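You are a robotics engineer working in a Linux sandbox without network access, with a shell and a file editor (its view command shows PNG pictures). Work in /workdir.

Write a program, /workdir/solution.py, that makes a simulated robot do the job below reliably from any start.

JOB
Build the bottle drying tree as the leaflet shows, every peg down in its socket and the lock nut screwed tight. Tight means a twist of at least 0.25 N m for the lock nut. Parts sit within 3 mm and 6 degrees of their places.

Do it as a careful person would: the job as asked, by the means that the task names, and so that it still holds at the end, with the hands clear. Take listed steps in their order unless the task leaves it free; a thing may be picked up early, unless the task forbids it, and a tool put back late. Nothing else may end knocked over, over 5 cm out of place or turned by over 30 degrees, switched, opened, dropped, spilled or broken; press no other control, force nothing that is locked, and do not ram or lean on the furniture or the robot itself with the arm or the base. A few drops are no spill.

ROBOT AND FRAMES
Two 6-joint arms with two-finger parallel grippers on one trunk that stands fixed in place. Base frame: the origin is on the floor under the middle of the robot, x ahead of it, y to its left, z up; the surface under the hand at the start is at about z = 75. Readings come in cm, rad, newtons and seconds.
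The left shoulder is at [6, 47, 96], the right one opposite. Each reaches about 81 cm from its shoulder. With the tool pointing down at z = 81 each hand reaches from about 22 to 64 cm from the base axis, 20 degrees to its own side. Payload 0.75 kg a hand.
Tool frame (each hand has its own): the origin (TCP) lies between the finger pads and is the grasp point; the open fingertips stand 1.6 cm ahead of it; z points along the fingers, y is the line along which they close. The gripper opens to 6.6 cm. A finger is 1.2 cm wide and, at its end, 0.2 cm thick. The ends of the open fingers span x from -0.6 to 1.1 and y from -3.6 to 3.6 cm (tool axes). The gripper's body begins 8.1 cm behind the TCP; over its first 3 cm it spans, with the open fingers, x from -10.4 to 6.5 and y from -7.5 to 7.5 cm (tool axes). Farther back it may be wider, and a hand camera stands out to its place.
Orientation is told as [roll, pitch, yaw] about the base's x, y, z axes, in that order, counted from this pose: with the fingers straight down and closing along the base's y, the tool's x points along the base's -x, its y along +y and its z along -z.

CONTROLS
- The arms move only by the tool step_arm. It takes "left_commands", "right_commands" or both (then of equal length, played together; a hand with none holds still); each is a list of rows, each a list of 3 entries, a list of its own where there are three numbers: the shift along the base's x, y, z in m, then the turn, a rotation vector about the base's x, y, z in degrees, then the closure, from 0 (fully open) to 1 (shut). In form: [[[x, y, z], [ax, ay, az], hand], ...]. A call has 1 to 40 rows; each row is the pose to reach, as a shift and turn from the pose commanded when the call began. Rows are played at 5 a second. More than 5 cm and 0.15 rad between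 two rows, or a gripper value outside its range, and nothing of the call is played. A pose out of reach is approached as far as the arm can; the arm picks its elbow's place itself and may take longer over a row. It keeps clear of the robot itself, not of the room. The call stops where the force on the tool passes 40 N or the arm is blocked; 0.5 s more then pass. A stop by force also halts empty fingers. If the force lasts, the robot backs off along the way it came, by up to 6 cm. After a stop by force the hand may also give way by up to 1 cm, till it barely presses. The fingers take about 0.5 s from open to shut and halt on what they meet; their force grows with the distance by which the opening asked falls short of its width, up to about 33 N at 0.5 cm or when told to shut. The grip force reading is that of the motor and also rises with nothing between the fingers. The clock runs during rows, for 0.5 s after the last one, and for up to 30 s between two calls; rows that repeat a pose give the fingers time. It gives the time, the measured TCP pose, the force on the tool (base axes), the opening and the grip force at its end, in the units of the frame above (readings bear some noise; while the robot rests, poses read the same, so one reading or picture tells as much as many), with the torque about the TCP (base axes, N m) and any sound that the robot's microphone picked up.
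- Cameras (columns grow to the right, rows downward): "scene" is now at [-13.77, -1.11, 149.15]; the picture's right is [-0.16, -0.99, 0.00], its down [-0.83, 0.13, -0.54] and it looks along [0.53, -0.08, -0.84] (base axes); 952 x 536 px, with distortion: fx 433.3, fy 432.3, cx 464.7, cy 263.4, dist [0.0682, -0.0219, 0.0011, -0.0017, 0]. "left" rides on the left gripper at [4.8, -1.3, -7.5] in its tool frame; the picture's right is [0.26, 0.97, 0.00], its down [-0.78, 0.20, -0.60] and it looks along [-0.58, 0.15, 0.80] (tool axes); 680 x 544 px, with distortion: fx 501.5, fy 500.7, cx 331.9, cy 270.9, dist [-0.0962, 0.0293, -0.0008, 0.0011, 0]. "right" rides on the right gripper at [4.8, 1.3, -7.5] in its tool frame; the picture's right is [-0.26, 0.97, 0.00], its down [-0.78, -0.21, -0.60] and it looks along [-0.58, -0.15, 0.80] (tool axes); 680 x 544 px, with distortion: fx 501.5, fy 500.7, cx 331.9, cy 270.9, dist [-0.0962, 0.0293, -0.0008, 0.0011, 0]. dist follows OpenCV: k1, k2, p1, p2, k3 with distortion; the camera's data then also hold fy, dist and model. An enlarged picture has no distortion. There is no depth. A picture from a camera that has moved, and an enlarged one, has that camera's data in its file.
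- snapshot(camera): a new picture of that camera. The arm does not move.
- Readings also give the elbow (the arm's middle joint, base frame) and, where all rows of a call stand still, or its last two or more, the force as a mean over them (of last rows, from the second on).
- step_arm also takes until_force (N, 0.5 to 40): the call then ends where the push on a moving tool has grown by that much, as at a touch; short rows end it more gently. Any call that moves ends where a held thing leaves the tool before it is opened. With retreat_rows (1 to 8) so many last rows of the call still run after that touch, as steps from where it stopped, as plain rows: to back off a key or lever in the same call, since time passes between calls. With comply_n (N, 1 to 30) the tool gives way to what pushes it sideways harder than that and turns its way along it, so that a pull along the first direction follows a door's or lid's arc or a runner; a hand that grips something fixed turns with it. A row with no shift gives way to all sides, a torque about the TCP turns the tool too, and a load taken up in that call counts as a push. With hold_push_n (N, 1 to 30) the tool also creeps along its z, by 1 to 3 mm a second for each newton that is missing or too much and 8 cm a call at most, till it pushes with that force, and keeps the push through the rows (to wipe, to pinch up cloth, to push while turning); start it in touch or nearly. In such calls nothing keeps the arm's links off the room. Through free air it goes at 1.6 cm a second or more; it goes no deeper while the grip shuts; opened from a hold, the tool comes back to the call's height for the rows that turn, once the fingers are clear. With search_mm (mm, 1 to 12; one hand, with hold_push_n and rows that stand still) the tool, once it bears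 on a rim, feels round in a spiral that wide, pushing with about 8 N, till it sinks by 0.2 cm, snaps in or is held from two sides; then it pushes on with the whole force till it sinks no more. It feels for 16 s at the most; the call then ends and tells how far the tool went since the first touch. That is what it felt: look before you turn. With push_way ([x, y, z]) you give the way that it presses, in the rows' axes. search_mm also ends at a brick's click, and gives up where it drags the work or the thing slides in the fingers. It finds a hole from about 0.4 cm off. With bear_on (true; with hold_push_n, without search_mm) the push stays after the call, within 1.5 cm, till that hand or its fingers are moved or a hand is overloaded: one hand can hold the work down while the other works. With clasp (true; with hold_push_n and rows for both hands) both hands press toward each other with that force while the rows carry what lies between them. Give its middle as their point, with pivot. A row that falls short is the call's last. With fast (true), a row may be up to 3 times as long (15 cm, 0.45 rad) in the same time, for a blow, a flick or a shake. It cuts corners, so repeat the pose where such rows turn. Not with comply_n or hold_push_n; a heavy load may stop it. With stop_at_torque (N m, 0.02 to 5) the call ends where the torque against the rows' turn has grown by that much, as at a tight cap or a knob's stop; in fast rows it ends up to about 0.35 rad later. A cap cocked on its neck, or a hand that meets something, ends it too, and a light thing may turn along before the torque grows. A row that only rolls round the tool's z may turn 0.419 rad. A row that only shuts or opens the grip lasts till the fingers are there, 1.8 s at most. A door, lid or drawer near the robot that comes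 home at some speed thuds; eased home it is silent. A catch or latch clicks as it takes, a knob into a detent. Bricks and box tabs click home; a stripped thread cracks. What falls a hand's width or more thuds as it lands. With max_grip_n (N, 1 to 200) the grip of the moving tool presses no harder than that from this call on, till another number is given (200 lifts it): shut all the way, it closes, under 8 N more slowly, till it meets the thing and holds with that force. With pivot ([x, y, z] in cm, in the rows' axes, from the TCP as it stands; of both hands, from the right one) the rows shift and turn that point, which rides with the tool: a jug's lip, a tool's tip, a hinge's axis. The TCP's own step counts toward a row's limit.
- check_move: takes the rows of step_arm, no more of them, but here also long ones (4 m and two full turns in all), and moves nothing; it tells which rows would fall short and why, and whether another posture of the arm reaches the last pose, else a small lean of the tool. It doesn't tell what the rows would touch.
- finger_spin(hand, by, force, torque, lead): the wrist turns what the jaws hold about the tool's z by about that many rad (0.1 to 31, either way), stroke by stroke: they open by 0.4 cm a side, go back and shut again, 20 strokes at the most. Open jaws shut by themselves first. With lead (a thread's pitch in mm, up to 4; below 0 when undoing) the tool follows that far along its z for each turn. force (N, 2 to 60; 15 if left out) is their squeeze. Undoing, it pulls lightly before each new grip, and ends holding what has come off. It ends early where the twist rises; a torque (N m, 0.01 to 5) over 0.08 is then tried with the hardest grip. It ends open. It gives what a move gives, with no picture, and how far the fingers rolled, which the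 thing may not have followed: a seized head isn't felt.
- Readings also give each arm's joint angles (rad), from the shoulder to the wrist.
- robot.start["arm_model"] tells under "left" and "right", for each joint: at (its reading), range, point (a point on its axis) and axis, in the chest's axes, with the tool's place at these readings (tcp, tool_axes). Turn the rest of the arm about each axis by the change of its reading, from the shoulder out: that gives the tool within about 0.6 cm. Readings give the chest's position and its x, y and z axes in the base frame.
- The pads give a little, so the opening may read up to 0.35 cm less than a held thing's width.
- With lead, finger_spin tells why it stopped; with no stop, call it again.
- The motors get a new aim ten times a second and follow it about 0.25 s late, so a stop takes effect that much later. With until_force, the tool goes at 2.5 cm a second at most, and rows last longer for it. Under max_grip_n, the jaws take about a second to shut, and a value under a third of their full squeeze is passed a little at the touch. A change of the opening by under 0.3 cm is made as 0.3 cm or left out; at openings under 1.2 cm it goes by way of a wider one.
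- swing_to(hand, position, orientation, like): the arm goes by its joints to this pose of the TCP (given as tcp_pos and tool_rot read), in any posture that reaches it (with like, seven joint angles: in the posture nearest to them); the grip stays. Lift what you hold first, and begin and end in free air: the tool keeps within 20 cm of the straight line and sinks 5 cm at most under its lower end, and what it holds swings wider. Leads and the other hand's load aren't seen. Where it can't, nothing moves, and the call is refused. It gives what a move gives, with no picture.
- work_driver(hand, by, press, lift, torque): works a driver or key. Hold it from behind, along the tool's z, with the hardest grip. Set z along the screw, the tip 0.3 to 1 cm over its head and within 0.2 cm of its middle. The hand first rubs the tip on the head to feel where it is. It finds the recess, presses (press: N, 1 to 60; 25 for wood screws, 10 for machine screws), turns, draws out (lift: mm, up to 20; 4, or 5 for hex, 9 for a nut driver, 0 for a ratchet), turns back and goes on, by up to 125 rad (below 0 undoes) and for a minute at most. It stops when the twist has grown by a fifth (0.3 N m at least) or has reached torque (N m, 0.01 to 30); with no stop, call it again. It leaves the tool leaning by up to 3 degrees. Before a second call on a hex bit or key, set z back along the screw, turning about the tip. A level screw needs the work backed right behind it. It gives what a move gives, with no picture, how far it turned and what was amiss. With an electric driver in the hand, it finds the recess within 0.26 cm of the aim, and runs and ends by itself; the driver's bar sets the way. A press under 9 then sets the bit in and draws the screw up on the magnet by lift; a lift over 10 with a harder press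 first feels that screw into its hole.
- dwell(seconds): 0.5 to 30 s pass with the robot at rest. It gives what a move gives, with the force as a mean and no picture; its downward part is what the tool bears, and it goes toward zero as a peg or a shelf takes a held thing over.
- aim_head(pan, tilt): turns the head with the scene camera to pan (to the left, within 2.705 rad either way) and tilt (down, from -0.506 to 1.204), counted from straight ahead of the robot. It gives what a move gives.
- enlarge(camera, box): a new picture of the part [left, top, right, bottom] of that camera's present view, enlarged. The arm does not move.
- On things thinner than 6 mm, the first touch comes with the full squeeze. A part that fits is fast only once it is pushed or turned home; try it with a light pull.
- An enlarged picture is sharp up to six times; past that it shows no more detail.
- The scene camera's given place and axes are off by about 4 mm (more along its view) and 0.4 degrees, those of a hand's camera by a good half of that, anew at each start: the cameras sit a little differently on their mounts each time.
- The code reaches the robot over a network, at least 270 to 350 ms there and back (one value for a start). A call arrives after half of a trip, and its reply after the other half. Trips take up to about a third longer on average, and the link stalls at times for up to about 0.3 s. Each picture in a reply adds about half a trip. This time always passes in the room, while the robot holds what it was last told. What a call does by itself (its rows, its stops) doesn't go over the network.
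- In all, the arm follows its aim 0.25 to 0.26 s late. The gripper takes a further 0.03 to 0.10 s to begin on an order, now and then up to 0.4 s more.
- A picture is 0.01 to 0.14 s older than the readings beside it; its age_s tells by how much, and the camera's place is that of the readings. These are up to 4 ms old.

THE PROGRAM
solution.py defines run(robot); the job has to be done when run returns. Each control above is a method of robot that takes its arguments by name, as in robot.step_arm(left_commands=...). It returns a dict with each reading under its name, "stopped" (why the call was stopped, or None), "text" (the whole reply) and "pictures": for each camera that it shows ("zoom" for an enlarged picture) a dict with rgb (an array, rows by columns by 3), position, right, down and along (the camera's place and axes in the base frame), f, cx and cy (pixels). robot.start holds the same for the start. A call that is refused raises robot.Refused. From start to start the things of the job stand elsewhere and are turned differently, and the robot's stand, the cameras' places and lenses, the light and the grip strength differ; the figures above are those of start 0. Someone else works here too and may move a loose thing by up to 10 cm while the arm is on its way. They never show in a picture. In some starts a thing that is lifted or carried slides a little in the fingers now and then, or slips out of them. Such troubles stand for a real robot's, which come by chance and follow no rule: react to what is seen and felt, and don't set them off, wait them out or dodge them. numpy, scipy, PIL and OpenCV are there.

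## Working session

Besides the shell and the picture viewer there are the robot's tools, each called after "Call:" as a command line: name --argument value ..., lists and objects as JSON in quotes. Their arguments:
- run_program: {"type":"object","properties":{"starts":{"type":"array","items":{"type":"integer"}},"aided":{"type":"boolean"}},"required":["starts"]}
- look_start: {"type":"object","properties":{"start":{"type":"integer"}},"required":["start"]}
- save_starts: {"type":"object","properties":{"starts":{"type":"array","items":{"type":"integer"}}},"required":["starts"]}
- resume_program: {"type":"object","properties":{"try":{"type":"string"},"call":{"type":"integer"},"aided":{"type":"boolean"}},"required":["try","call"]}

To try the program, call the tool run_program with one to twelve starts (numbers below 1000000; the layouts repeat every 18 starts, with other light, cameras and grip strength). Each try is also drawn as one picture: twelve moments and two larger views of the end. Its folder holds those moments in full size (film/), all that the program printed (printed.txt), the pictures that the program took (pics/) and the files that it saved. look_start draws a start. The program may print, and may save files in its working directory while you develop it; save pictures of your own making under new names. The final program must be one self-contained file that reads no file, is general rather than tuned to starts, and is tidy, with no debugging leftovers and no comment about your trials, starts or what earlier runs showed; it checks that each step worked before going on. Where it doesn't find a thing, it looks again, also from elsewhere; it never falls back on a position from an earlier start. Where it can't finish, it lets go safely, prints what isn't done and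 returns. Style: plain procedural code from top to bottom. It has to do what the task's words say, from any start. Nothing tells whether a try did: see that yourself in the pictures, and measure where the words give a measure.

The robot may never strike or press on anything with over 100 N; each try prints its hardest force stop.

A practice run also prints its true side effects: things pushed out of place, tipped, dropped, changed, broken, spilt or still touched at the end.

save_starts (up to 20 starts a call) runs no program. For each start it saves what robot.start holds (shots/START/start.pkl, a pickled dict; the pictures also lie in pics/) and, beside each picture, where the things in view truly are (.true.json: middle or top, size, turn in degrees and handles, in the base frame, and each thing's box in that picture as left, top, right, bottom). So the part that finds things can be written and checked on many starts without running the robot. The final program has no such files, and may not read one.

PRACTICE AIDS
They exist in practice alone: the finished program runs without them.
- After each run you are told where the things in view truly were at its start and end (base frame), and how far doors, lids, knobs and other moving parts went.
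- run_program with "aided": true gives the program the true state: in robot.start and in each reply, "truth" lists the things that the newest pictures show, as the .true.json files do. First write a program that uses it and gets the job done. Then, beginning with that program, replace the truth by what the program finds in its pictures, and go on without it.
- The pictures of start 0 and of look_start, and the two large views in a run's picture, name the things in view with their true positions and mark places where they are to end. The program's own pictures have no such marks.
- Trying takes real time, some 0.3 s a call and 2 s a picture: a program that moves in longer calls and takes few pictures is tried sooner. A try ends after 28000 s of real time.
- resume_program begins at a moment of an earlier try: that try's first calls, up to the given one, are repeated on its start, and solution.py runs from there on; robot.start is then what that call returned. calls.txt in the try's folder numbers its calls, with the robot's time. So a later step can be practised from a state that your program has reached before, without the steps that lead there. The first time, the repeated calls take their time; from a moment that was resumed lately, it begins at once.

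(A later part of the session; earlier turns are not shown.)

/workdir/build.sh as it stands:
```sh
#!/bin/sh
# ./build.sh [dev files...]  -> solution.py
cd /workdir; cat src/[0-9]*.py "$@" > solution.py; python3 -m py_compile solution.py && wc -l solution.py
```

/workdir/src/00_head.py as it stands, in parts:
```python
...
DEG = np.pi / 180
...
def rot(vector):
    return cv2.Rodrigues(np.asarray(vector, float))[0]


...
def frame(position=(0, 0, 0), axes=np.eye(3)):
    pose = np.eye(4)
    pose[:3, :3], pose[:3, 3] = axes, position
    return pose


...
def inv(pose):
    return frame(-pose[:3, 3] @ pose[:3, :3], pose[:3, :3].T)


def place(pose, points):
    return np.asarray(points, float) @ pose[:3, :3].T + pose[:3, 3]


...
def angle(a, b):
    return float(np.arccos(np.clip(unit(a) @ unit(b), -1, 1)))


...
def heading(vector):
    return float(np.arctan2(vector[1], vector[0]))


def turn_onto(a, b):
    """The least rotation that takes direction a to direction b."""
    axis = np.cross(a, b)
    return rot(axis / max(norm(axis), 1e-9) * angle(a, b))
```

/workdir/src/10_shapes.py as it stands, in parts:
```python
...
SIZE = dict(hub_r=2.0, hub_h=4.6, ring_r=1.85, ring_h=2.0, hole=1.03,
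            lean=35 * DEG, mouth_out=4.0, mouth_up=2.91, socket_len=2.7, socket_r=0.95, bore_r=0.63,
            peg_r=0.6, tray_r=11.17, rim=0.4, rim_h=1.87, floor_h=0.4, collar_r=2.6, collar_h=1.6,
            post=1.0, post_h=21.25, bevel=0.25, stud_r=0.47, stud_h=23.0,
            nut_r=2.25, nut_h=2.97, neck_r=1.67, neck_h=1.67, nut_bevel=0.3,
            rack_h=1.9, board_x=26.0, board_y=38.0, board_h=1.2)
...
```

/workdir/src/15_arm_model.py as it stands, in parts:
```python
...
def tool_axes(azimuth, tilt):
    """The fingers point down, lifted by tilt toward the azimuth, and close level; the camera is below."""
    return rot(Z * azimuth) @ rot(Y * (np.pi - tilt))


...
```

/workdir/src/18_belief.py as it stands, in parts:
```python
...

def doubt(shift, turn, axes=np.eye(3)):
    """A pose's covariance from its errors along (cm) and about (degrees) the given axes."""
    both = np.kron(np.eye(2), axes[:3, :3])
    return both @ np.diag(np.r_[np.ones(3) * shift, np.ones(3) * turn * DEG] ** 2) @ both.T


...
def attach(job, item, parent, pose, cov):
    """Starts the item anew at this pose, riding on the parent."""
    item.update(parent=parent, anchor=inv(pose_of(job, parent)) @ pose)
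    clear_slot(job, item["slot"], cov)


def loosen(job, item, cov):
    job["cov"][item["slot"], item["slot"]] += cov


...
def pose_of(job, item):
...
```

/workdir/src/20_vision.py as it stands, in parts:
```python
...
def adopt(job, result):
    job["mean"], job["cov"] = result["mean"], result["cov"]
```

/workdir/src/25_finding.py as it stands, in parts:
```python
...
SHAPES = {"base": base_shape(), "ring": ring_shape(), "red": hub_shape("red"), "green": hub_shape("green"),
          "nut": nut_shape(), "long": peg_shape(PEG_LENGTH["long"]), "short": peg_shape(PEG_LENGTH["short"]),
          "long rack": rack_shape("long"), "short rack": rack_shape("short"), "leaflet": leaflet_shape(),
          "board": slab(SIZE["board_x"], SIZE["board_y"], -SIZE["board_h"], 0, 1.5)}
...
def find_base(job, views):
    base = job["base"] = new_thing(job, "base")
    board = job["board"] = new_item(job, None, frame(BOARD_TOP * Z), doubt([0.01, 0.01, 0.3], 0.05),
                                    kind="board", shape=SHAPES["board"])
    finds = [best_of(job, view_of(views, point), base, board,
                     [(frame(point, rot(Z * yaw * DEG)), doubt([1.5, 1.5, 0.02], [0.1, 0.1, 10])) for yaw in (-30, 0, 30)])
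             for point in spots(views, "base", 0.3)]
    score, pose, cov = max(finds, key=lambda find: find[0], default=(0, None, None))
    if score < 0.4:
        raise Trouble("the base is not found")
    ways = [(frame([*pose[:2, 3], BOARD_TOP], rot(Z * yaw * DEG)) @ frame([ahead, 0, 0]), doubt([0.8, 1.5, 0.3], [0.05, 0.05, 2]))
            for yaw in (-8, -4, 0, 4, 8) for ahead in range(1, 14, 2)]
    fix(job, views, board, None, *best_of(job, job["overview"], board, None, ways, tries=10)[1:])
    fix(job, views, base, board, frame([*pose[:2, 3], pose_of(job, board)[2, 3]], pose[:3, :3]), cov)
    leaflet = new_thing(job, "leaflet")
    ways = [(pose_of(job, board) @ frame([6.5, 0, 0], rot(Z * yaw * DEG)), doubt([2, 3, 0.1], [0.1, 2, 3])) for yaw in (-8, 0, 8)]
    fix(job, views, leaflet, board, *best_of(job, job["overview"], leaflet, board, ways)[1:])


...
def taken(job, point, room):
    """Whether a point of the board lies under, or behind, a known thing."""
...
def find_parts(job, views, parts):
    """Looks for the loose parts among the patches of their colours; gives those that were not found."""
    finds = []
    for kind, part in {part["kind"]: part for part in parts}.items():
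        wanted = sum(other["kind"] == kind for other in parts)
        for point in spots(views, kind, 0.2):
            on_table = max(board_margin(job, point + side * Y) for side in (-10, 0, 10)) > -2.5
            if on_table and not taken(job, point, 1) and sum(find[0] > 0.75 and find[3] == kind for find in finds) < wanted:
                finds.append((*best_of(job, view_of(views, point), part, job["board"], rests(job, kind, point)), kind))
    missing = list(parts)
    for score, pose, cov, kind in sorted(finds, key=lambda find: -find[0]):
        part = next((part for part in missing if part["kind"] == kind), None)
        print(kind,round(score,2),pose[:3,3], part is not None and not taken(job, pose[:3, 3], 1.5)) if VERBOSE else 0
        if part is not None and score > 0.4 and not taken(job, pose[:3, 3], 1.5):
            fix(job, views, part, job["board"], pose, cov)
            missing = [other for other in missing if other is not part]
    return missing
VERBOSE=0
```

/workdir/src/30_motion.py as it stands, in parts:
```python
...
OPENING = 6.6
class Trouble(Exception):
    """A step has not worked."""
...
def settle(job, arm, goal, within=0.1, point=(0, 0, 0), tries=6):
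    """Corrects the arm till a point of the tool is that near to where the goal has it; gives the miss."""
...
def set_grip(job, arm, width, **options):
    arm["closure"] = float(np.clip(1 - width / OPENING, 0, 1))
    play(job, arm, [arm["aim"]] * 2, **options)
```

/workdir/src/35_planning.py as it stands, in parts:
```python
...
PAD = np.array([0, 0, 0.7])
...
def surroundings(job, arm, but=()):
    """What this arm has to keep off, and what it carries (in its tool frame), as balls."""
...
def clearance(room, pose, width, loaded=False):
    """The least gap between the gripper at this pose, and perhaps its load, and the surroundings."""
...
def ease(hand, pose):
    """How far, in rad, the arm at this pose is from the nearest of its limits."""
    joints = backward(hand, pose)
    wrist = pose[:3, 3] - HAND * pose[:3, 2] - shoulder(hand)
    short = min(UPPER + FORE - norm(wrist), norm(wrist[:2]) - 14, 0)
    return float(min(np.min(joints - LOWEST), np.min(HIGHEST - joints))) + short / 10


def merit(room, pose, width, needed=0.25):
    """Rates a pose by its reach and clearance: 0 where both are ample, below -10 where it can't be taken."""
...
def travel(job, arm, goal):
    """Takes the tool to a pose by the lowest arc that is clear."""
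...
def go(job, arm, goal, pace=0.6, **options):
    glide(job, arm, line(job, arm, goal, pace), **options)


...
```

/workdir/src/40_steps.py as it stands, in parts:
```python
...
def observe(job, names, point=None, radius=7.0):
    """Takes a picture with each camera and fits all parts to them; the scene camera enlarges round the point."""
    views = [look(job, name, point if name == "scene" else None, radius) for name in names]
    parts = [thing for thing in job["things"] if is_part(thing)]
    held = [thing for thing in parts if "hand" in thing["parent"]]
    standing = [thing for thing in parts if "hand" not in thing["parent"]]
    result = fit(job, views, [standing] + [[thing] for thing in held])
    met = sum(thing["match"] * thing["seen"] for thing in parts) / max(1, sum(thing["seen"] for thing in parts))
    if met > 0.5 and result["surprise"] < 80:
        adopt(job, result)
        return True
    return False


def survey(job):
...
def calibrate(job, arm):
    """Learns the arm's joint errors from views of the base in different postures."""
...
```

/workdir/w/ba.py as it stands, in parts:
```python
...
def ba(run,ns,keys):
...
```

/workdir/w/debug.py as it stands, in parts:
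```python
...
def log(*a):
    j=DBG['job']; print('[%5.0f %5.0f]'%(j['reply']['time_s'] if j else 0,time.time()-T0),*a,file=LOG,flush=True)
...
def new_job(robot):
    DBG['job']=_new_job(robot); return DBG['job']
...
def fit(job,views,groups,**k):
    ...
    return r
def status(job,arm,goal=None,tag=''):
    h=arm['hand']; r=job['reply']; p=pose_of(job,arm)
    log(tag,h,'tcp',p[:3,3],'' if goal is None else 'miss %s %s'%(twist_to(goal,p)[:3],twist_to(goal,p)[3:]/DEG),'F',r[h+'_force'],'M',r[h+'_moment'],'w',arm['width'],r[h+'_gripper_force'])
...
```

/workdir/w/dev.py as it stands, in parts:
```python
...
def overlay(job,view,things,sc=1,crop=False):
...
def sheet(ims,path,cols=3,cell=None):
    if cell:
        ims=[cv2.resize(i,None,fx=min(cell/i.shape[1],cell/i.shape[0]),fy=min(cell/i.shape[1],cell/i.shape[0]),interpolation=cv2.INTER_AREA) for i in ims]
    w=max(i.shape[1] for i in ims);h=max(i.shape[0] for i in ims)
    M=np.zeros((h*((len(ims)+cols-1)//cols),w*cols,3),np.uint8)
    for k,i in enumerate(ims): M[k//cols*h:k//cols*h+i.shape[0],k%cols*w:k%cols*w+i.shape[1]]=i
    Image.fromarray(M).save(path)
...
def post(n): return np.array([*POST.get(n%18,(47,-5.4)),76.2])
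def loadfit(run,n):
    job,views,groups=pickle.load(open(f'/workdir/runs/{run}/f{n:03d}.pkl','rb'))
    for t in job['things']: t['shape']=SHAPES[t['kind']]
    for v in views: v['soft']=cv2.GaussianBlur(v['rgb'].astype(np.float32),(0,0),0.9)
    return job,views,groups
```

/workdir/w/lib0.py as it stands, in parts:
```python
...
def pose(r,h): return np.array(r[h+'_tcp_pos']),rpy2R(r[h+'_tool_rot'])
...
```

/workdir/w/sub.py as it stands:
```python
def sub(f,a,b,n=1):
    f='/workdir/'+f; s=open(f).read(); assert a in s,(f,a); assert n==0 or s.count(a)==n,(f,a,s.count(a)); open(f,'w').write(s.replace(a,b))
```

```bash
cd /workdir && export OMP_NUM_THREADS=1
python3 - <<'EOF'
exec(open('w/sub.py').read())
sub('src/18_belief.py','''def doubt(shift, turn, axes=np.eye(3)):
    """A pose's covariance from its errors along (cm) and about (degrees) the given axes."""
    both = np.kron(np.eye(2), axes[:3, :3])
''','''def doubt(shift, turn, pivot=np.eye(4)):
    """A pose's covariance from its errors along (cm) and about (degrees) the axes of a frame on it."""
    axes = pivot[:3, :3]
    both = np.block([[axes, np.cross(pivot[:3, 3], axes.T).T], [0 * axes, axes]])
''')
sub('src/25_finding.py','''        print(kind,round(score,2),pose[:3,3], part is not None and not taken(job, pose[:3, 3], 1.5)) if VERBOSE else 0
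''','')
sub('src/25_finding.py','VERBOSE=0\n','')
sub('src/40_steps.py','''    result = fit(job, views, [standing] + [[thing] for thing in held])
    met = sum(thing["match"] * thing["seen"] for thing in parts) / max(1, sum(thing["seen"] for thing in parts))
    if met > 0.5 and result["surprise"] < 80:
        adopt(job, result)
        return True
    return False
''','''    for spreads in ((5, 4, 3, 2, 1.5, 1.2), (12, 9, 7, 5, 4, 3, 2, 1.5, 1.2)):
        result = fit(job, views, [standing] + [[thing] for thing in held], spreads=spreads)
        met = sum(thing["match"] * thing["seen"] for thing in parts) / max(1, sum(thing["seen"] for thing in parts))
        if met > 0.62 and result["surprise"] < 80:
            adopt(job, result)
            return True
    return False
''')
EOF
git init -q 2>/dev/null; printf 'runs\nshots\nstart0\n*.png\n*.pkl\n__pycache__\n' > .gitignore; git add -A >/dev/null 2>&1; git commit -qm infra 2>&1 | tail -1
cat > src/50_handling.py <<'EOF'


# ---------------------------------------------------------------- taking and letting go

WIDTH = {"ring": 3.7, "red": 4.0, "green": 4.0, "long": 1.2, "short": 1.2, "nut": 4.5, "base": 0.95}


def check(condition, trouble):
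    if not condition:
        raise Trouble(trouble)


def grip_at(height, azimuth, tilt):
    """The tool's pose in a part's frame, with the pads on the part's axis."""
    return frame(height * Z, tool_axes(azimuth, tilt)) @ frame(-PAD)


def tool_for(job, arm, part, pose):
    """The tool's pose that brings the held part to this pose."""
    return pose @ inv(pose_of(job, part)) @ pose_of(job, arm)


def pads_on(job, arm, part):
    return inv(pose_of(job, part)) @ pose_of(job, arm) @ frame(PAD)


def shut_on(job, arm, part):
    """Shuts the fingers, which centre the part between them; it then rides on the hand."""
    set_grip(job, arm, 0)
    check(abs(arm["width"] + 0.15 - WIDTH[part["kind"]]) < 0.45, f"the fingers have missed the {part['kind']}")
    pads, tool = pads_on(job, arm, part), pose_of(job, arm)
    axis, point = pads[2, :3], place(inv(pads), pads[2, 3] * Z)
    centring = frame(point * [1, 0, 1], turn_onto(axis, axis * [1, 0, 1])) @ frame(-point)
    attach(job, part, arm, tool @ frame(PAD) @ centring @ inv(pads), doubt([0.15, 0.04, 0.15], [1.5, 3, 1.5], pads))


def pick(job, arm, part, grip, opening, lift):
    """Looks at the part from close by, takes it and lifts it."""
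    set_grip(job, arm, opening)
    travel(job, arm, pose_of(job, part) @ grip @ frame(-5.5 * Z))
    loosen(job, part if part["parent"] is job["board"] else part["parent"], doubt([0.2, 0.2, 0.03], [0.2, 0.2, 1.5]))
    check(observe(job, [arm["hand"]]) and part["match"] > 0.5, f"the {part['kind']} is not where it was")
    go(job, arm, pose_of(job, part) @ grip @ frame(-2.5 * Z))
    settle(job, arm, pose_of(job, part) @ grip @ frame(-2.5 * Z), 0.2, tries=2)
    go(job, arm, pose_of(job, part) @ grip)
    settle(job, arm, pose_of(job, part) @ grip, 0.12, PAD, tries=3)
    shut_on(job, arm, part)
    go(job, arm, frame(lift * Z) @ pose_of(job, arm), free=False)


def look_at_held(job, arm, part, point, radius):
    loosen(job, part, doubt([0.1, 0.02, 0.1], [0.7, 2, 0.7], pads_on(job, arm, part)))
    check(observe(job, [arm["hand"], "scene"], point, radius) and part["match"] > 0.4, f"the {part['kind']} is not seen in the hand")


# ---------------------------------------------------------------- rings and hubs

GRIP_HEIGHT = {"ring": 1.5, "red": 3.7, "green": 3.7}
THICKNESS = {"ring": SIZE["ring_h"], "red": SIZE["hub_h"], "green": SIZE["hub_h"]}


def stack_top(job):
    return SIZE["collar_h"] + sum(THICKNESS.get(thing["kind"], 0) for thing in job["things"] if thing["placed"])


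def on_post(job, height, yaw):
    return pose_of(job, job["base"]) @ frame(height * Z, rot(Z * yaw))


def way_down(job, room, kind, grip, yaw):
    """How low the hand can guide a part down the post, and a rating of that."""
    low, rating = SIZE["stud_h"] + 1, 0.0
    for height in np.linspace(low, stack_top(job) + 0.15, 14):
        tool = on_post(job, height, yaw) @ grip
        reach = ease(room["hand"], tool)
        if reach < 0.02 or clearance(room, tool, WIDTH[kind] + 1.2) < 0.45:
            break
        low, rating = height, min(rating, -2 * np.exp(-reach / 0.12))
    return low, rating - 0.25 * (low - stack_top(job)) - 20 * (low > SIZE["post_h"] - 2)


def plan_sleeve(job, arm, kind):
    """Chooses a part of the kind, the grip on it and its turn on the post."""
    room, plans = surroundings(job, arm), []
    first = 45 if kind == "red" else 0
    for azimuth, tilt in itertools.product(np.arange(first, 360, 10 if kind == "ring" else 90) * DEG, np.arange(30, 61, 5) * DEG):
        grip = grip_at(GRIP_HEIGHT[kind], azimuth, tilt)
        down = None
        for part in job["things"]:
            if part["kind"] == kind and not part["placed"]:
                tool = pose_of(job, part) @ grip
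                rating = min(merit(room, tool, OPENING), merit(room, tool @ frame(-5.5 * Z), OPENING))
                if rating > -10:
                    down = down or max((way_down(job, room, kind, grip, yaw)[1], yaw) for yaw in np.arange(4) * 90 * DEG)
                    plans.append((rating + down[0], len(plans), part, grip, down[1]))
    check(plans and max(plans)[0] > -20, f"no {kind} part can be reached")
    return max(plans)[2:]


def put_sleeve(job, kind):
    arm, base = job["arms"]["right"], job["base"]
    part, grip, yaw = plan_sleeve(job, arm, kind)
    pick(job, arm, part, grip, OPENING, 3)
    travel(job, arm, tool_for(job, arm, part, on_post(job, SIZE["stud_h"] + 1.5, yaw)))
    top = place(pose_of(job, base), SIZE["stud_h"] * Z)
    look_at_held(job, arm, part, top, 7)
    for height in (SIZE["stud_h"] + 0.5, SIZE["post_h"] + 0.6):
        goal = tool_for(job, arm, part, on_post(job, height, yaw))
        go(job, arm, goal, 0.4)
        settle(job, arm, goal, 0.1, inv(pads_on(job, arm, part))[:3, 3] + PAD)
    look_at_held(job, arm, part, top, 7)
    goal = tool_for(job, arm, part, on_post(job, SIZE["post_h"] + 0.5, yaw))
    settle(job, arm, goal, 0.1, inv(pads_on(job, arm, part))[:3, 3] + PAD)
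    goal = tool_for(job, arm, part, on_post(job, SIZE["post_h"] - 0.8, yaw))
    go(job, arm, goal, 0.2, free=False)
    check(pose_of(job, arm)[2, 3] - goal[2, 3] < 0.5, f"the {kind} does not go over the post")
    grip = inv(pose_of(job, part)) @ pose_of(job, arm)
    low = way_down(job, surroundings(job, arm), kind, grip, yaw)[0]
    go(job, arm, on_post(job, low, yaw) @ grip, 0.6, free=False)
    set_grip(job, arm, WIDTH[kind] + 1.2)
    attach(job, part, base, on_post(job, stack_top(job), yaw), doubt([0.03, 0.03, 0.1], [0.3, 0.3, 1.5]))
    part["placed"] = True
    go(job, arm, pose_of(job, arm) @ frame(-6 * Z))
    loosen(job, base, doubt([0.2, 0.2, 0.01], [0.05, 0.05, 2]))
    check(observe(job, ["right", "scene"], pose_of(job, part)[:3, 3], 14) and part["match"] > 0.5, f"the {kind} is not down")
EOF
cat > w/e6.py <<'EOF'
_plan=plan_sleeve
def plan_sleeve(job,arm,kind):
    t=time.time(); part,grip,yaw=r=_plan(job,arm,kind)
    log('PLAN',kind,pose_of(job,part)[:3,3],'az %.0f tilt %.0f'%(heading((pose_of(job,part)@grip)[:3,2])/DEG,angle(grip[:3,2],-Z)/DEG),'az on post %.0f'%(heading((on_post(job,0,yaw)@grip)[:3,2])/DEG),'fall %.1f'%(way_down(job,surroundings(job,arm),kind,grip,yaw)[0]-stack_top(job)),'%.1fs'%(time.time()-t))
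    return r
def run(robot):
    job=new_job(robot); survey(job); log('survey')
    calibrate(job,job['arms']['right'])
    try:
        for kind in ('ring','red','ring','green','ring','red'): put_sleeve(job,kind)
    except Trouble as e: log('TROUBLE',e); print(e)
EOF
python3 - <<'EOF'
exec(open('w/sub.py').read())
sub('w/debug.py',"def status(job","""_take_in=take_in
def take_in(job,reply):
    t=reply.get('text','')
    if reply.get('stopped') or 'sound' in t.lower() or 'heard' in t.lower(): log('  REPLY',reply.get('stopped'),[l for l in t.split('\\n') if not l.startswith(('left_','right_','chest','head','time'))])
    return _take_in(job,reply)
def status(job""")
EOF
./build.sh w/debug.py w/e6.py
cat > w/t.py <<'EOF'
exec(open('w/dev.py').read())
for run,n,s in (('008_start2',22,2),('008_start1',11,1)):
    job,views,groups=loadfit(run,n); arm=job['arms']['right']
    for kind in ('ring','red','ring','green','ring','red'):
        t=time.time(); part,grip,yaw=plan_sleeve(job,arm,kind)
        print('PLAN',kind,pose_of(job,part)[:3,3],'az %.0f tilt %.0f'%(heading((pose_of(job,part)@grip)[:3,2])/DEG,angle(grip[:3,2],-Z)/DEG),'az on post %.0f'%(heading((on_post(job,0,yaw)@grip)[:3,2])/DEG),'fall %.1f'%(way_down(job,surroundings(job,arm),kind,grip,yaw)[0]-stack_top(job)),'%.1fs'%(time.time()-t))
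        attach(job, part, job['base'], on_post(job, stack_top(job), yaw), doubt([0.03, 0.03, 0.1], [0.3, 0.3, 1.5])); part['placed']=True
EOF
python3 w/t.py
```

```text
bash: line 94: git: command not found
1306 solution.pyTraceback (most recent call last):
  File "/workdir/w/t.py", line 5, in <module>
    t=time.time(); part,grip,yaw=plan_sleeve(job,arm,kind)
                                 ~~~~~~~~~~~^^^^^^^^^^^^^^
  File "/workdir/src/50_handling.py", line 94, in plan_sleeve
    down = down or max((way_down(job, room, kind, grip, yaw)[1], yaw) for yaw in np.arange(4) * 90 * DEG)
                   ~~~^^^^^^^^^^^^^^^^^^^^^^^^^^^^^^^^^^^^^^^^^^^^^^^^^^^^^^^^^^^^^^^^^^^^^^^^^^^^^^^^^^^
  File "/workdir/src/50_handling.py", line 94, in <genexpr>
    down = down or max((way_down(job, room, kind, grip, yaw)[1], yaw) for yaw in np.arange(4) * 90 * DEG)
                        ~~~~~~~~^^^^^^^^^^^^^^^^^^^^^^^^^^^^
  File "/workdir/src/50_handling.py", line 73, in way_down
    for height in np.linspace(low, stack_top(job) + 0.15, 14):
                                   ~~~~~~~~~^^^^^
  File "/workdir/src/50_handling.py", line 63, in stack_top
    return SIZE["collar_h"] + sum(THICKNESS.get(thing["kind"], 0) for thing in job["things"] if thing["placed"])
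                              ~~~^^^^^^^^^^^^^^^^^^^^^^^^^^^^^^^^^^^^^^^^^^^^^^^^^^^^^^^^^^^^^^^^^^^^^^^^^^^^^^^
  File "/workdir/src/50_handling.py", line 63, in <genexpr>
    return SIZE["collar_h"] + sum(THICKNESS.get(thing["kind"], 0) for thing in job["things"] if thing["placed"])
                                                                                                ~~~~~^^^^^^^^^^
KeyError: 'placed'
```

```bash
cd /workdir && export OMP_NUM_THREADS=1 && rm -f .gitignore && mkdir -p bak && cp -r src bak/src_a && python3 - <<'EOF'
exec(open('w/sub.py').read())
sub('src/25_finding.py','kind="board", shape=SHAPES["board"])','kind="board", shape=SHAPES["board"], placed=False)')
sub('w/dev.py',"    for t in job['things']: t['shape']=SHAPES[t['kind']]\n","    for t in job['things']: t['shape']=SHAPES[t['kind']]; t.setdefault('placed',False)\n")
EOF
./build.sh w/debug.py w/e6.py; python3 w/t.py
```

```text
1306 solution.py
PLAN ring [ 52.05 -29.56  76.46] az 76 tilt 55 az on post 69 fall 3.6 0.6s
PLAN red [ 43.31 -41.99  76.45] az 93 tilt 40 az on post 44 fall 4.8 0.1s
PLAN ring [ 60.41 -32.98  76.47] az -21 tilt 55 az on post 69 fall 0.2 0.4s
PLAN green [ 57.82 -46.69  75.2 ] az 85 tilt 50 az on post -1 fall 0.2 0.0s
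PLAN ring [ 59.37 -21.73  76.44] az 78 tilt 55 az on post 69 fall 0.2 0.2s
PLAN red [ 70.76 -41.1   76.49] az 39 tilt 40 az on post 44 fall 0.1 0.1s
PLAN ring [ 45.69 -25.04  76.23] az -20 tilt 55 az on post 90 fall 3.6 1.0s
PLAN red [ 54.21 -24.25  76.19] az -45 tilt 35 az on post 45 fall 6.4 0.1s
PLAN ring [ 31.31 -11.73  76.23] az 91 tilt 50 az on post 110 fall 0.2 0.9s
PLAN green [ 52.95 -39.95  76.24] az -44 tilt 40 az on post 90 fall 0.2 0.1s
PLAN ring [ 30.43 -30.95  76.22] az 113 tilt 35 az on post 80 fall 0.2 0.6s
PLAN red [ 36.93 -41.58  76.23] az -41 tilt 35 az on post 45 fall 0.1 0.1s
```

Call:
run_program --starts '[1,2]'

```text
start 1: the program ran to its end; ended at 355 s after 186 calls; force stops 0; side effects: none; picture: runs/009_start1/film.png
truly, at the start (base frame, cm): spacer ring middle [31.1, -12.2, 77.2], turned -19.0 degrees; peg hub middle [54.0, -24.8, 78.5], turned -90.0 degrees; long peg middle [49.0, 29.2, 81.9], turned -90.0 degrees; long peg middle [49.0, 24.8, 81.9], turned -90.0 degrees; long peg middle [49.0, 20.4, 81.9], turned -90.0 degrees; long peg middle [49.0, 16.0, 81.9], turned -90.0 degrees; spacer ring middle [45.5, -25.6, 77.2], turned -110.0 degrees; peg hub middle [52.8, -40.6, 78.5], turned -134.0 degrees; long peg middle [54.5, 29.2, 81.9], turned -90.0 degrees; long peg middle [54.5, 24.8, 81.9], turned -90.0 degrees; long peg middle [54.5, 20.4, 81.9], turned -90.0 degrees; long peg middle [54.5, 16.0, 81.9], turned -90.0 degrees; spacer ring middle [30.2, -31.5, 77.2], turned 123.0 degrees; peg hub middle [36.7, -42.2, 78.5], turned 93.0 degrees; short peg middle [39.5, 29.2, 80.2], turned -90.0 degrees; short peg middle [39.5, 24.8, 80.2], turned -90.0 degrees
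truly, at the end (base frame, cm): spacer ring middle [47.5, -5.3, 85.8], turned 0.0 degrees; peg hub middle [47.5, -5.3, 82.5], turned 0.0 degrees; long peg middle [49.0, 29.2, 81.9], turned -90.0 degrees; long peg middle [49.0, 24.8, 81.9], turned -90.0 degrees; long peg middle [49.0, 20.4, 81.9], turned -90.0 degrees; long peg middle [49.0, 16.0, 81.9], turned -90.0 degrees; spacer ring middle [47.5, -5.3, 79.2], turned -1.0 degrees; peg hub middle [47.5, -5.3, 89.1], turned -90.0 degrees; long peg middle [54.5, 29.2, 81.9], turned -90.0 degrees; long peg middle [54.5, 24.8, 81.9], turned -90.0 degrees; long peg middle [54.5, 20.4, 81.9], turned -90.0 degrees; long peg middle [54.5, 16.0, 81.9], turned -90.0 degrees; spacer ring middle [47.5, -5.3, 92.4], turned 179.0 degrees; peg hub middle [47.5, -5.3, 95.7], turned 180.0 degrees; short peg middle [39.5, 29.2, 80.2], turned -90.0 degrees; short peg middle [39.5, 24.8, 80.2], turned -90.0 degrees

start 2: the program ran to its end; ended at 123 s after 63 calls; force stops 0; side effects: bt hub3 is still touched; picture: runs/009_start2/film.png
truly, at the start (base frame, cm): spacer ring middle [52.2, -29.7, 77.2], turned 97.0 degrees; peg hub middle [71.0, -41.2, 78.5], turned -6.0 degrees; long peg middle [59.0, 29.2, 81.9], turned -90.0 degrees; long peg middle [59.0, 24.8, 81.9], turned -90.0 degrees; long peg middle [59.0, 20.4, 81.9], turned -90.0 degrees; long peg middle [59.0, 16.0, 81.9], turned -90.0 degrees; spacer ring middle [59.5, -21.8, 77.2], turned 98.0 degrees; peg hub middle [58.0, -46.8, 77.3], turned -5.0 degrees; long peg middle [64.5, 29.2, 81.9], turned -90.0 degrees; long peg middle [64.5, 24.8, 81.9], turned -90.0 degrees; long peg middle [64.5, 20.4, 81.9], turned -90.0 degrees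; long peg middle [64.5, 16.0, 81.9], turned -90.0 degrees; spacer ring middle [60.6, -33.1, 77.2], turned -1.0 degrees; peg hub middle [43.5, -42.2, 78.5], turned 48.0 degrees; short peg middle [49.5, 29.2, 80.2], turned -90.0 degrees; short peg middle [49.5, 24.8, 80.2], turned -90.0 degrees
truly, at the end (base frame, cm): spacer ring middle [57.5, -5.3, 79.2], turned 90.0 degrees; peg hub middle [71.0, -41.2, 78.5], turned -6.0 degrees; long peg middle [59.0, 29.2, 81.9], turned -90.0 degrees; long peg middle [59.0, 24.8, 81.9], turned -90.0 degrees; long peg middle [59.0, 20.4, 81.9], turned -90.0 degrees; long peg middle [59.0, 16.0, 81.9], turned -90.0 degrees; spacer ring middle [59.5, -21.8, 77.2], turned 98.0 degrees; peg hub middle [58.0, -46.8, 77.3], turned -5.0 degrees; long peg middle [64.5, 29.2, 81.9], turned -90.0 degrees; long peg middle [64.5, 24.8, 81.9], turned -90.0 degrees; long peg middle [64.5, 20.4, 81.9], turned -90.0 degrees; long peg middle [64.5, 16.0, 81.9], turned -90.0 degrees; spacer ring middle [60.6, -33.1, 77.2], turned -1.0 degrees; peg hub middle [57.5, -5.3, 99.9], turned -1.0 degrees; short peg middle [49.5, 29.2, 80.2], turned -90.0 degrees; short peg middle [49.5, 24.8, 80.2], turned -90.0 degrees
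the red does not go over the post
```

```bash
cd /workdir && cut -c1-250 runs/009_start2/log.txt | tail -42
```

```text
[   32    44] set_grip right tcp [ 46.42 -24.81 100.99]  F [12.3, 5.9, 1.8] M [-0.09, 0.09, 0.01] w 6.59 0.1
[   36    47] travel right tcp [ 50.35 -34.52  81.45] miss [-0.03 -0.06 -0.02] [0.   0.05 0.1 ] F [3.1, 0.0, 4.2] M [0.19, 0.1, 0.21] w 6.59 0.0
[   36    49] fit 4 surprise 14.5 cam 0.20,0.41 | base 0.85/2312 d0.33,0.1 long 0.84/172 d0.35,0.1 ring 0.76/454 d0.38,0.4 ring 0.93/632 d0.46,0.7 ring 0.76/366 d0.34,0.1
[   39    51] go right tcp [ 51.35 -32.38  79.7 ] miss [ 0.06 -0.02  0.05] [ 0.14 -0.23  0.22] F [-10.9, -1.2, 5.5] M [0.17, 0.1, 0.25] w 6.59 0.1
[   39    51] settle 0.09 right tcp [ 51.35 -32.38  79.7 ] miss [ 0.06 -0.02  0.05] [ 0.14 -0.23  0.22] F [-10.9, -1.2, 5.5] M [0.17, 0.1, 0.25] w 6.59 0.1
[   41    54] go right tcp [ 51.74 -30.35  78.28] miss [-0.03  0.03  0.09] [ 0.27 -0.09  0.05] F [-10.6, -1.7, 8.0] M [0.2, 0.1, 0.22] w 6.59 0.0
[   41    54] settle 0.1 right tcp [ 51.74 -30.35  78.28] miss [-0.03  0.03  0.09] [ 0.27 -0.09  0.05] F [-10.6, -1.7, 8.0] M [0.2, 0.1, 0.22] w 6.59 0.0
[   43    57] set_grip right tcp [ 51.84 -30.25  78.26]  F [-5.0, -1.5, 5.5] M [0.22, 0.17, 0.28] w 3.64 32.7
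[   45    60] go right tcp [ 51.78 -30.25  81.14] miss [-0.07  0.   -0.12] [-0.07  0.13  0.02] F [12.2, 1.0, -10.1] M [-0.2, -0.13, -0.24] w 3.63 33.6
[   50    65] travel right tcp [ 56.93  -5.85 102.96] miss [ 0.07 -0.01  0.08] [ 0.22 -0.49 -0.31] F [-10.7, -7.0, -0.2] M [-0.2, 0.15, 0.27] w 3.63 33.0
[   50    70] fit 5 surprise 6.9 cam 0.30,0.23 0.21,0.03 | base 0.71/1520 d0.18,0.2 ring 0.71/1414 d0.31,0.9
[   53    72] go right tcp [ 56.93  -5.75 101.72] miss [ 0.14 -0.   -0.14] [ 0.1  -0.06 -0.05] F [1.0, 1.6, 3.9] M [-0.06, -0.1, -0.07] w 3.63 32.7
[   57    76] settle 0.09 right tcp [ 56.78  -5.68 101.92] miss [-0.01  0.07  0.05] [ 0.08 -0.12  0.03] F [-16.0, -8.0, -1.9] M [-0.02, -0.03, -0.06] w 3.63 33.2
[   59    79] go right tcp [ 56.81  -5.8  100.33] miss [ 0.02 -0.05  0.12] [ 0.11 -0.25 -0.15] F [2.8, 1.2, 5.4] M [-0.14, 0.16, 0.27] w 3.63 33.1
[   65    87] settle 0.07 right tcp [ 56.75  -5.71 100.19] miss [-0.04  0.04 -0.03] [0.19 0.32 0.03] F [15.4, 9.4, -2.7] M [0.1, -0.06, -0.12] w 3.63 33.2
[   65    90] fit 6 surprise 4.6 cam 0.08,0.19 0.05,0.02 | base 0.72/1455 long 0.82/153 long 0.73/175 long 0.76/194 ring 0.77/1419 d0.10,0.5
[   69    94] settle 0.1 right tcp [ 56.77  -5.65 100.18] miss [-0.01  0.08  0.05] [ 0.01 -0.37  0.41] F [19.9, 12.0, -0.3] M [-0.13, 0.14, 0.24] w 3.63 33.3
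[   72    97] go right tcp [56.82 -5.8  99.11] miss [ 0.04 -0.07  0.28] [ 0.11 -0.05 -0.04] F [3.6, -0.2, 4.6] M [-0.14, 0.15, 0.27] w 3.63 32.7
[   78   107] go right tcp [56.96 -5.87 84.  ] miss [ 0.18 -0.11  0.44] [ 0.25 -0.07 -0.2 ] F [-5.7, -4.3, 6.6] M [0.03, 0.14, 0.34] w 3.63 33.3
[   80   110] set_grip right tcp [56.96 -5.86 83.97]  F [0.1, -1.2, 0.3] M [0.02, 0.12, 0.15] w 4.93 0.1
[   83   112] go right tcp [ 55.13 -10.42  87.52] miss [-0.06  0.09  0.2 ] [0.54 0.08 0.02] F [14.9, 9.4, -8.1] M [-0.2, -0.17, -0.24] w 4.93 0.0
[   83   116] fit 7 surprise 11.2 cam 0.08,0.20 0.08,0.05 | base 0.87/6245 long 0.85/483 d0.11,0.1 long 0.91/482 d0.10,0.0 long 0.78/268 d0.10,0.0 long 0.76/244 d0.10,0.0 long 0.67/224 d0.10,0.0 short 0.78/490 d0.13,0.1 ring 0.97/421 d0.13,0.8 nut 0.
[   83   116] PLAN red [ 43.   -42.07  76.35] az 93 tilt 40 az on post 45 fall 4.8 0.1s
[   86   117] set_grip right tcp [ 55.04 -10.46  87.45]  F [14.5, 6.2, -7.7] M [0.07, 0.05, 0.0] w 6.59 0.0
[   91   120] travel right tcp [ 43.32 -46.13  85.02] miss [ 0.09 -0.07  0.22] [ 0.19  0.25 -0.31] F [2.0, 1.9, 3.9] M [-0.17, -0.23, -0.24] w 6.59 0.0
[   91   123] fit 8 surprise 4.6 cam 0.05,0.19 | base 0.88/1589 long 0.82/151 ring 0.40/361 ring 0.80/154 red 0.76/1910 d0.35,0.5 nut 0.65/253
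[   94   124] go right tcp [ 43.29 -44.08  82.55] miss [-0.21 -0.01  0.06] [0.03 0.34 0.24] F [3.0, -1.4, 4.9] M [0.17, 0.21, 0.21] w 6.59 0.2
[   96   125] settle 0.19 right tcp [ 43.32 -44.05  82.42] miss [-0.18  0.02 -0.07] [-0.08  0.29  0.2 ] F [-10.9, 1.4, 4.6] M [0.15, 0.19, 0.16] w 6.59 0.0
[   98   127] go right tcp [ 43.43 -42.51  80.59] miss [ 0.03 -0.05  0.02] [0.11 0.05 0.03] F [2.9, -1.9, 5.4] M [0.13, 0.2, 0.12] w 6.59 0.1
[   98   127] settle 0.06 right tcp [ 43.43 -42.51  80.59] miss [ 0.03 -0.05  0.02] [0.11 0.05 0.03] F [2.9, -1.9, 5.4] M [0.13, 0.2, 0.12] w 6.59 0.1
[  100   131] set_grip right tcp [ 43.42 -42.46  80.49]  F [-0.6, -2.0, 6.8] M [-0.11, -0.09, 0.03] w 3.89 33.3
[  102   134] go right tcp [ 43.4  -42.38  83.28] miss [-0.02  0.08 -0.21] [ 0.21 -0.14  0.  ] F [-1.3, 0.8, -9.0] M [-0.14, -0.27, -0.19] w 3.89 33.3
[  108   140] travel right tcp [ 56.71  -5.33 105.03] miss [ 0.01  0.16 -0.07] [ 0.34 -0.1   0.14] F [-18.0, -15.6, -6.4] M [-0.18, 0.29, 0.08] w 3.89 32.7
[  108   145] fit 9 surprise 2.2 cam 0.05,0.10 0.00,0.01 | base 0.85/1140 long 0.89/177 long 0.93/201 red 0.64/4139 d0.12,0.6
[  111   148] go right tcp [ 56.62  -5.45 103.79] miss [-0.09  0.01 -0.37] [-0.01  0.55  0.04] F [3.9, 4.0, 4.5] M [-0.27, 0.22, -0.02] w 3.89 33.0
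[  116   154] settle 0.1 right tcp [ 56.62  -5.42 104.11] miss [-0.08  0.04 -0.04] [-0.15  0.    0.04] F [22.7, 17.4, 5.5] M [-0.2, 0.29, 0.06] w 3.89 32.8
[  118   156] go right tcp [ 56.7   -5.48 102.41] miss [-0.01 -0.01 -0.09] [-0.12  0.1   0.04] F [21.2, 18.1, 4.4] M [-0.25, 0.25, 0.0] w 3.89 33.2
[  118   156] settle 0.1 right tcp [ 56.7   -5.48 102.41] miss [-0.01 -0.01 -0.09] [-0.12  0.1   0.04] F [21.2, 18.1, 4.4] M [-0.25, 0.25, 0.0] w 3.89 33.2
[  118   160] fit 10 surprise 4.0 cam 0.07,0.16 0.03,0.01 | base 0.89/1001 long 0.83/249 long 0.82/238 red 0.65/4045
[  118   160] settle 0.09 right tcp [ 56.72  -5.55 102.43] miss [ 0.   -0.08 -0.01] [-0.15  0.07 -0.35] F [21.2, 18.1, 4.4] M [-0.25, 0.25, 0.0] w 3.89 33.2
[  123   164] go right tcp [ 56.74  -5.46 101.79] miss [0.02 0.01 0.66] [ 0.31 -0.8  -0.15] F [21.4, 16.8, 5.9] M [-0.18, 0.25, 0.02] w 3.89 33.1
[  123   164] TROUBLE the red does not go over the post
```

View /workdir/runs/009_start1/film.png

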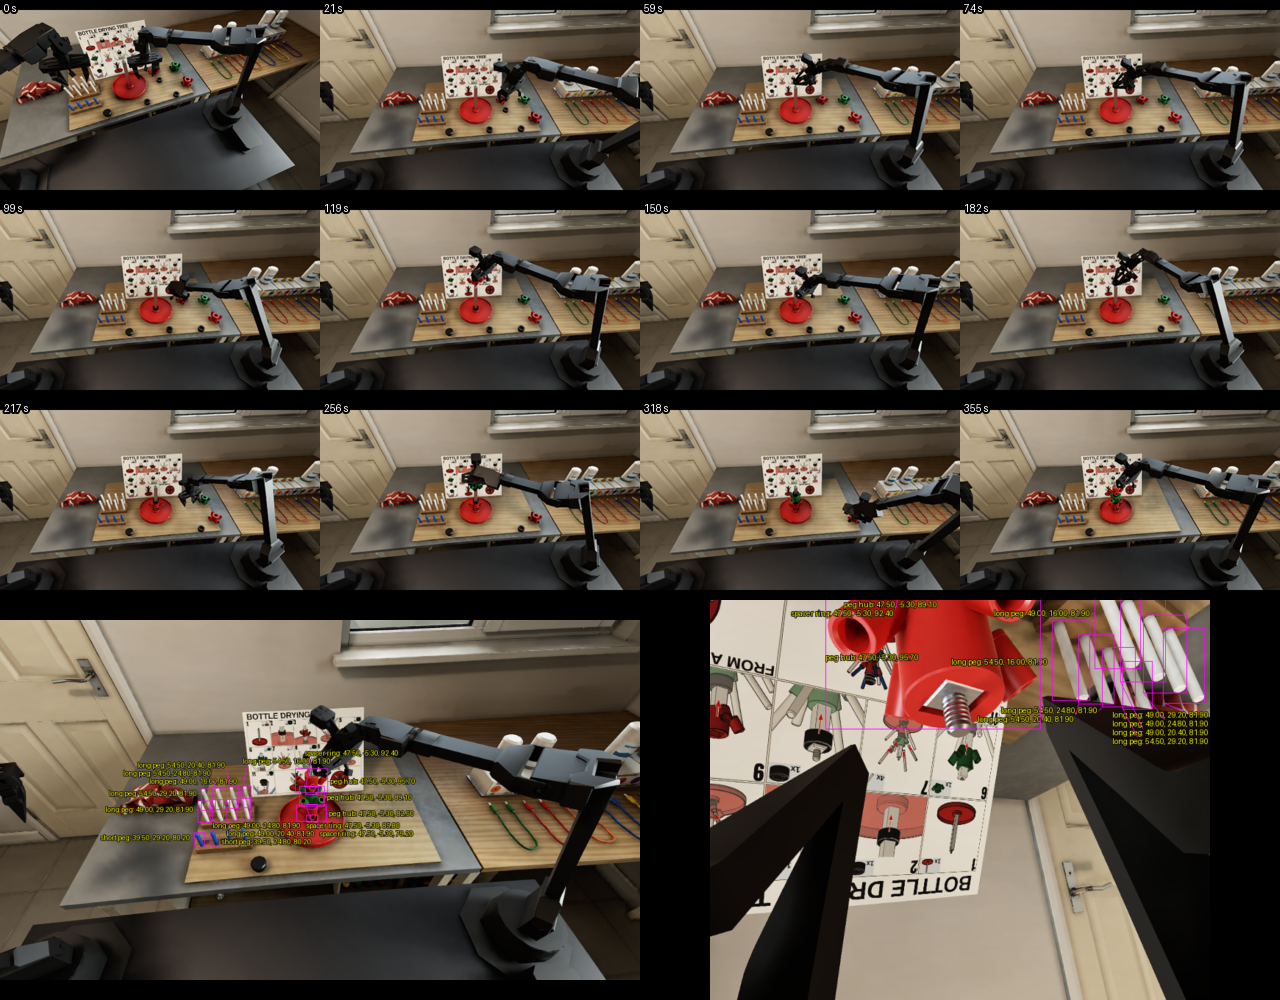

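```bash
cd /workdir && export OMP_NUM_THREADS=1 && cat > w/t.py <<'EOF'
__name__='x'
exec(open('w/ba.py').read())
_l=loadfit
def loadfit(run,n):
    job,v,g=_l(run,n); s=job['base']['slot']; job['cov'][s.start+2,s.start+2]+=.3**2
    return job,v,g
job,V=ba('008_start2',list(range(1,23)),'tray_r,rim_h,floor_h,collar_h,post_h,stud_h,nut_h'.split(','))
print(pose_of(job,job['board'])[:3,3],[pose_of(job,t)[2,3].round(2) for t in job['things']])
job,views,groups=_l('008_start1',7); adopt(job,fit(job,views,groups))
a=overlay(job,views[0],[job['base']],2)
job,views,groups=_l('009_start2',10); adopt(job,fit(job,views,groups)); T=[t for g in groups for t in g]
sheet([a,cv2.resize(views[0]['rgb'],None,fx=2,fy=2),overlay(job,views[0],T,2),overlay(job,views[1],T,1)],'w/a.png',2,760)
EOF
python3 w/t.py
```

```text
tray_r 11.17>11.169(0.005) rim_h 1.87>1.883(0.007) floor_h 0.40>0.421(0.013) collar_h 1.60>1.589(0.012) post_h 21.25>21.273(0.014) stud_h 23.00>22.967(0.018) nut_h 2.97>2.949(0.009)
{'base': np.float64(0.77), 'long': np.float64(0.68), 'ring': np.float64(0.81), 'nut': np.float64(0.71), 'short': np.float64(0.7), 'red': np.float64(0.7), 'green': np.float64(0.7)}
base [57.6  -5.22 76.5 ] [-0.09 -0.09 -0.36] wobble rms [0.45 0.57 0.35 0.59 0.77 0.67]
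[64.61 -5.27 76.4 ] [np.float64(76.4), np.float64(76.5), np.float64(76.4), np.float64(76.35), np.float64(76.33), np.float64(76.34), np.float64(76.34), np.float64(76.34), np.float64(76.36), np.float64(76.35), np.float64(76.35), np.float64(76.35), np.float64(76.34), np.float64(76.33), np.float64(76.34), np.float64(76.34), np.float64(76.33), np.float64(76.41), np.float64(76.4), np.float64(76.36), np.float64(76.44), np.float64(75.21), np.float64(76.4), np.float64(76.32)]
```

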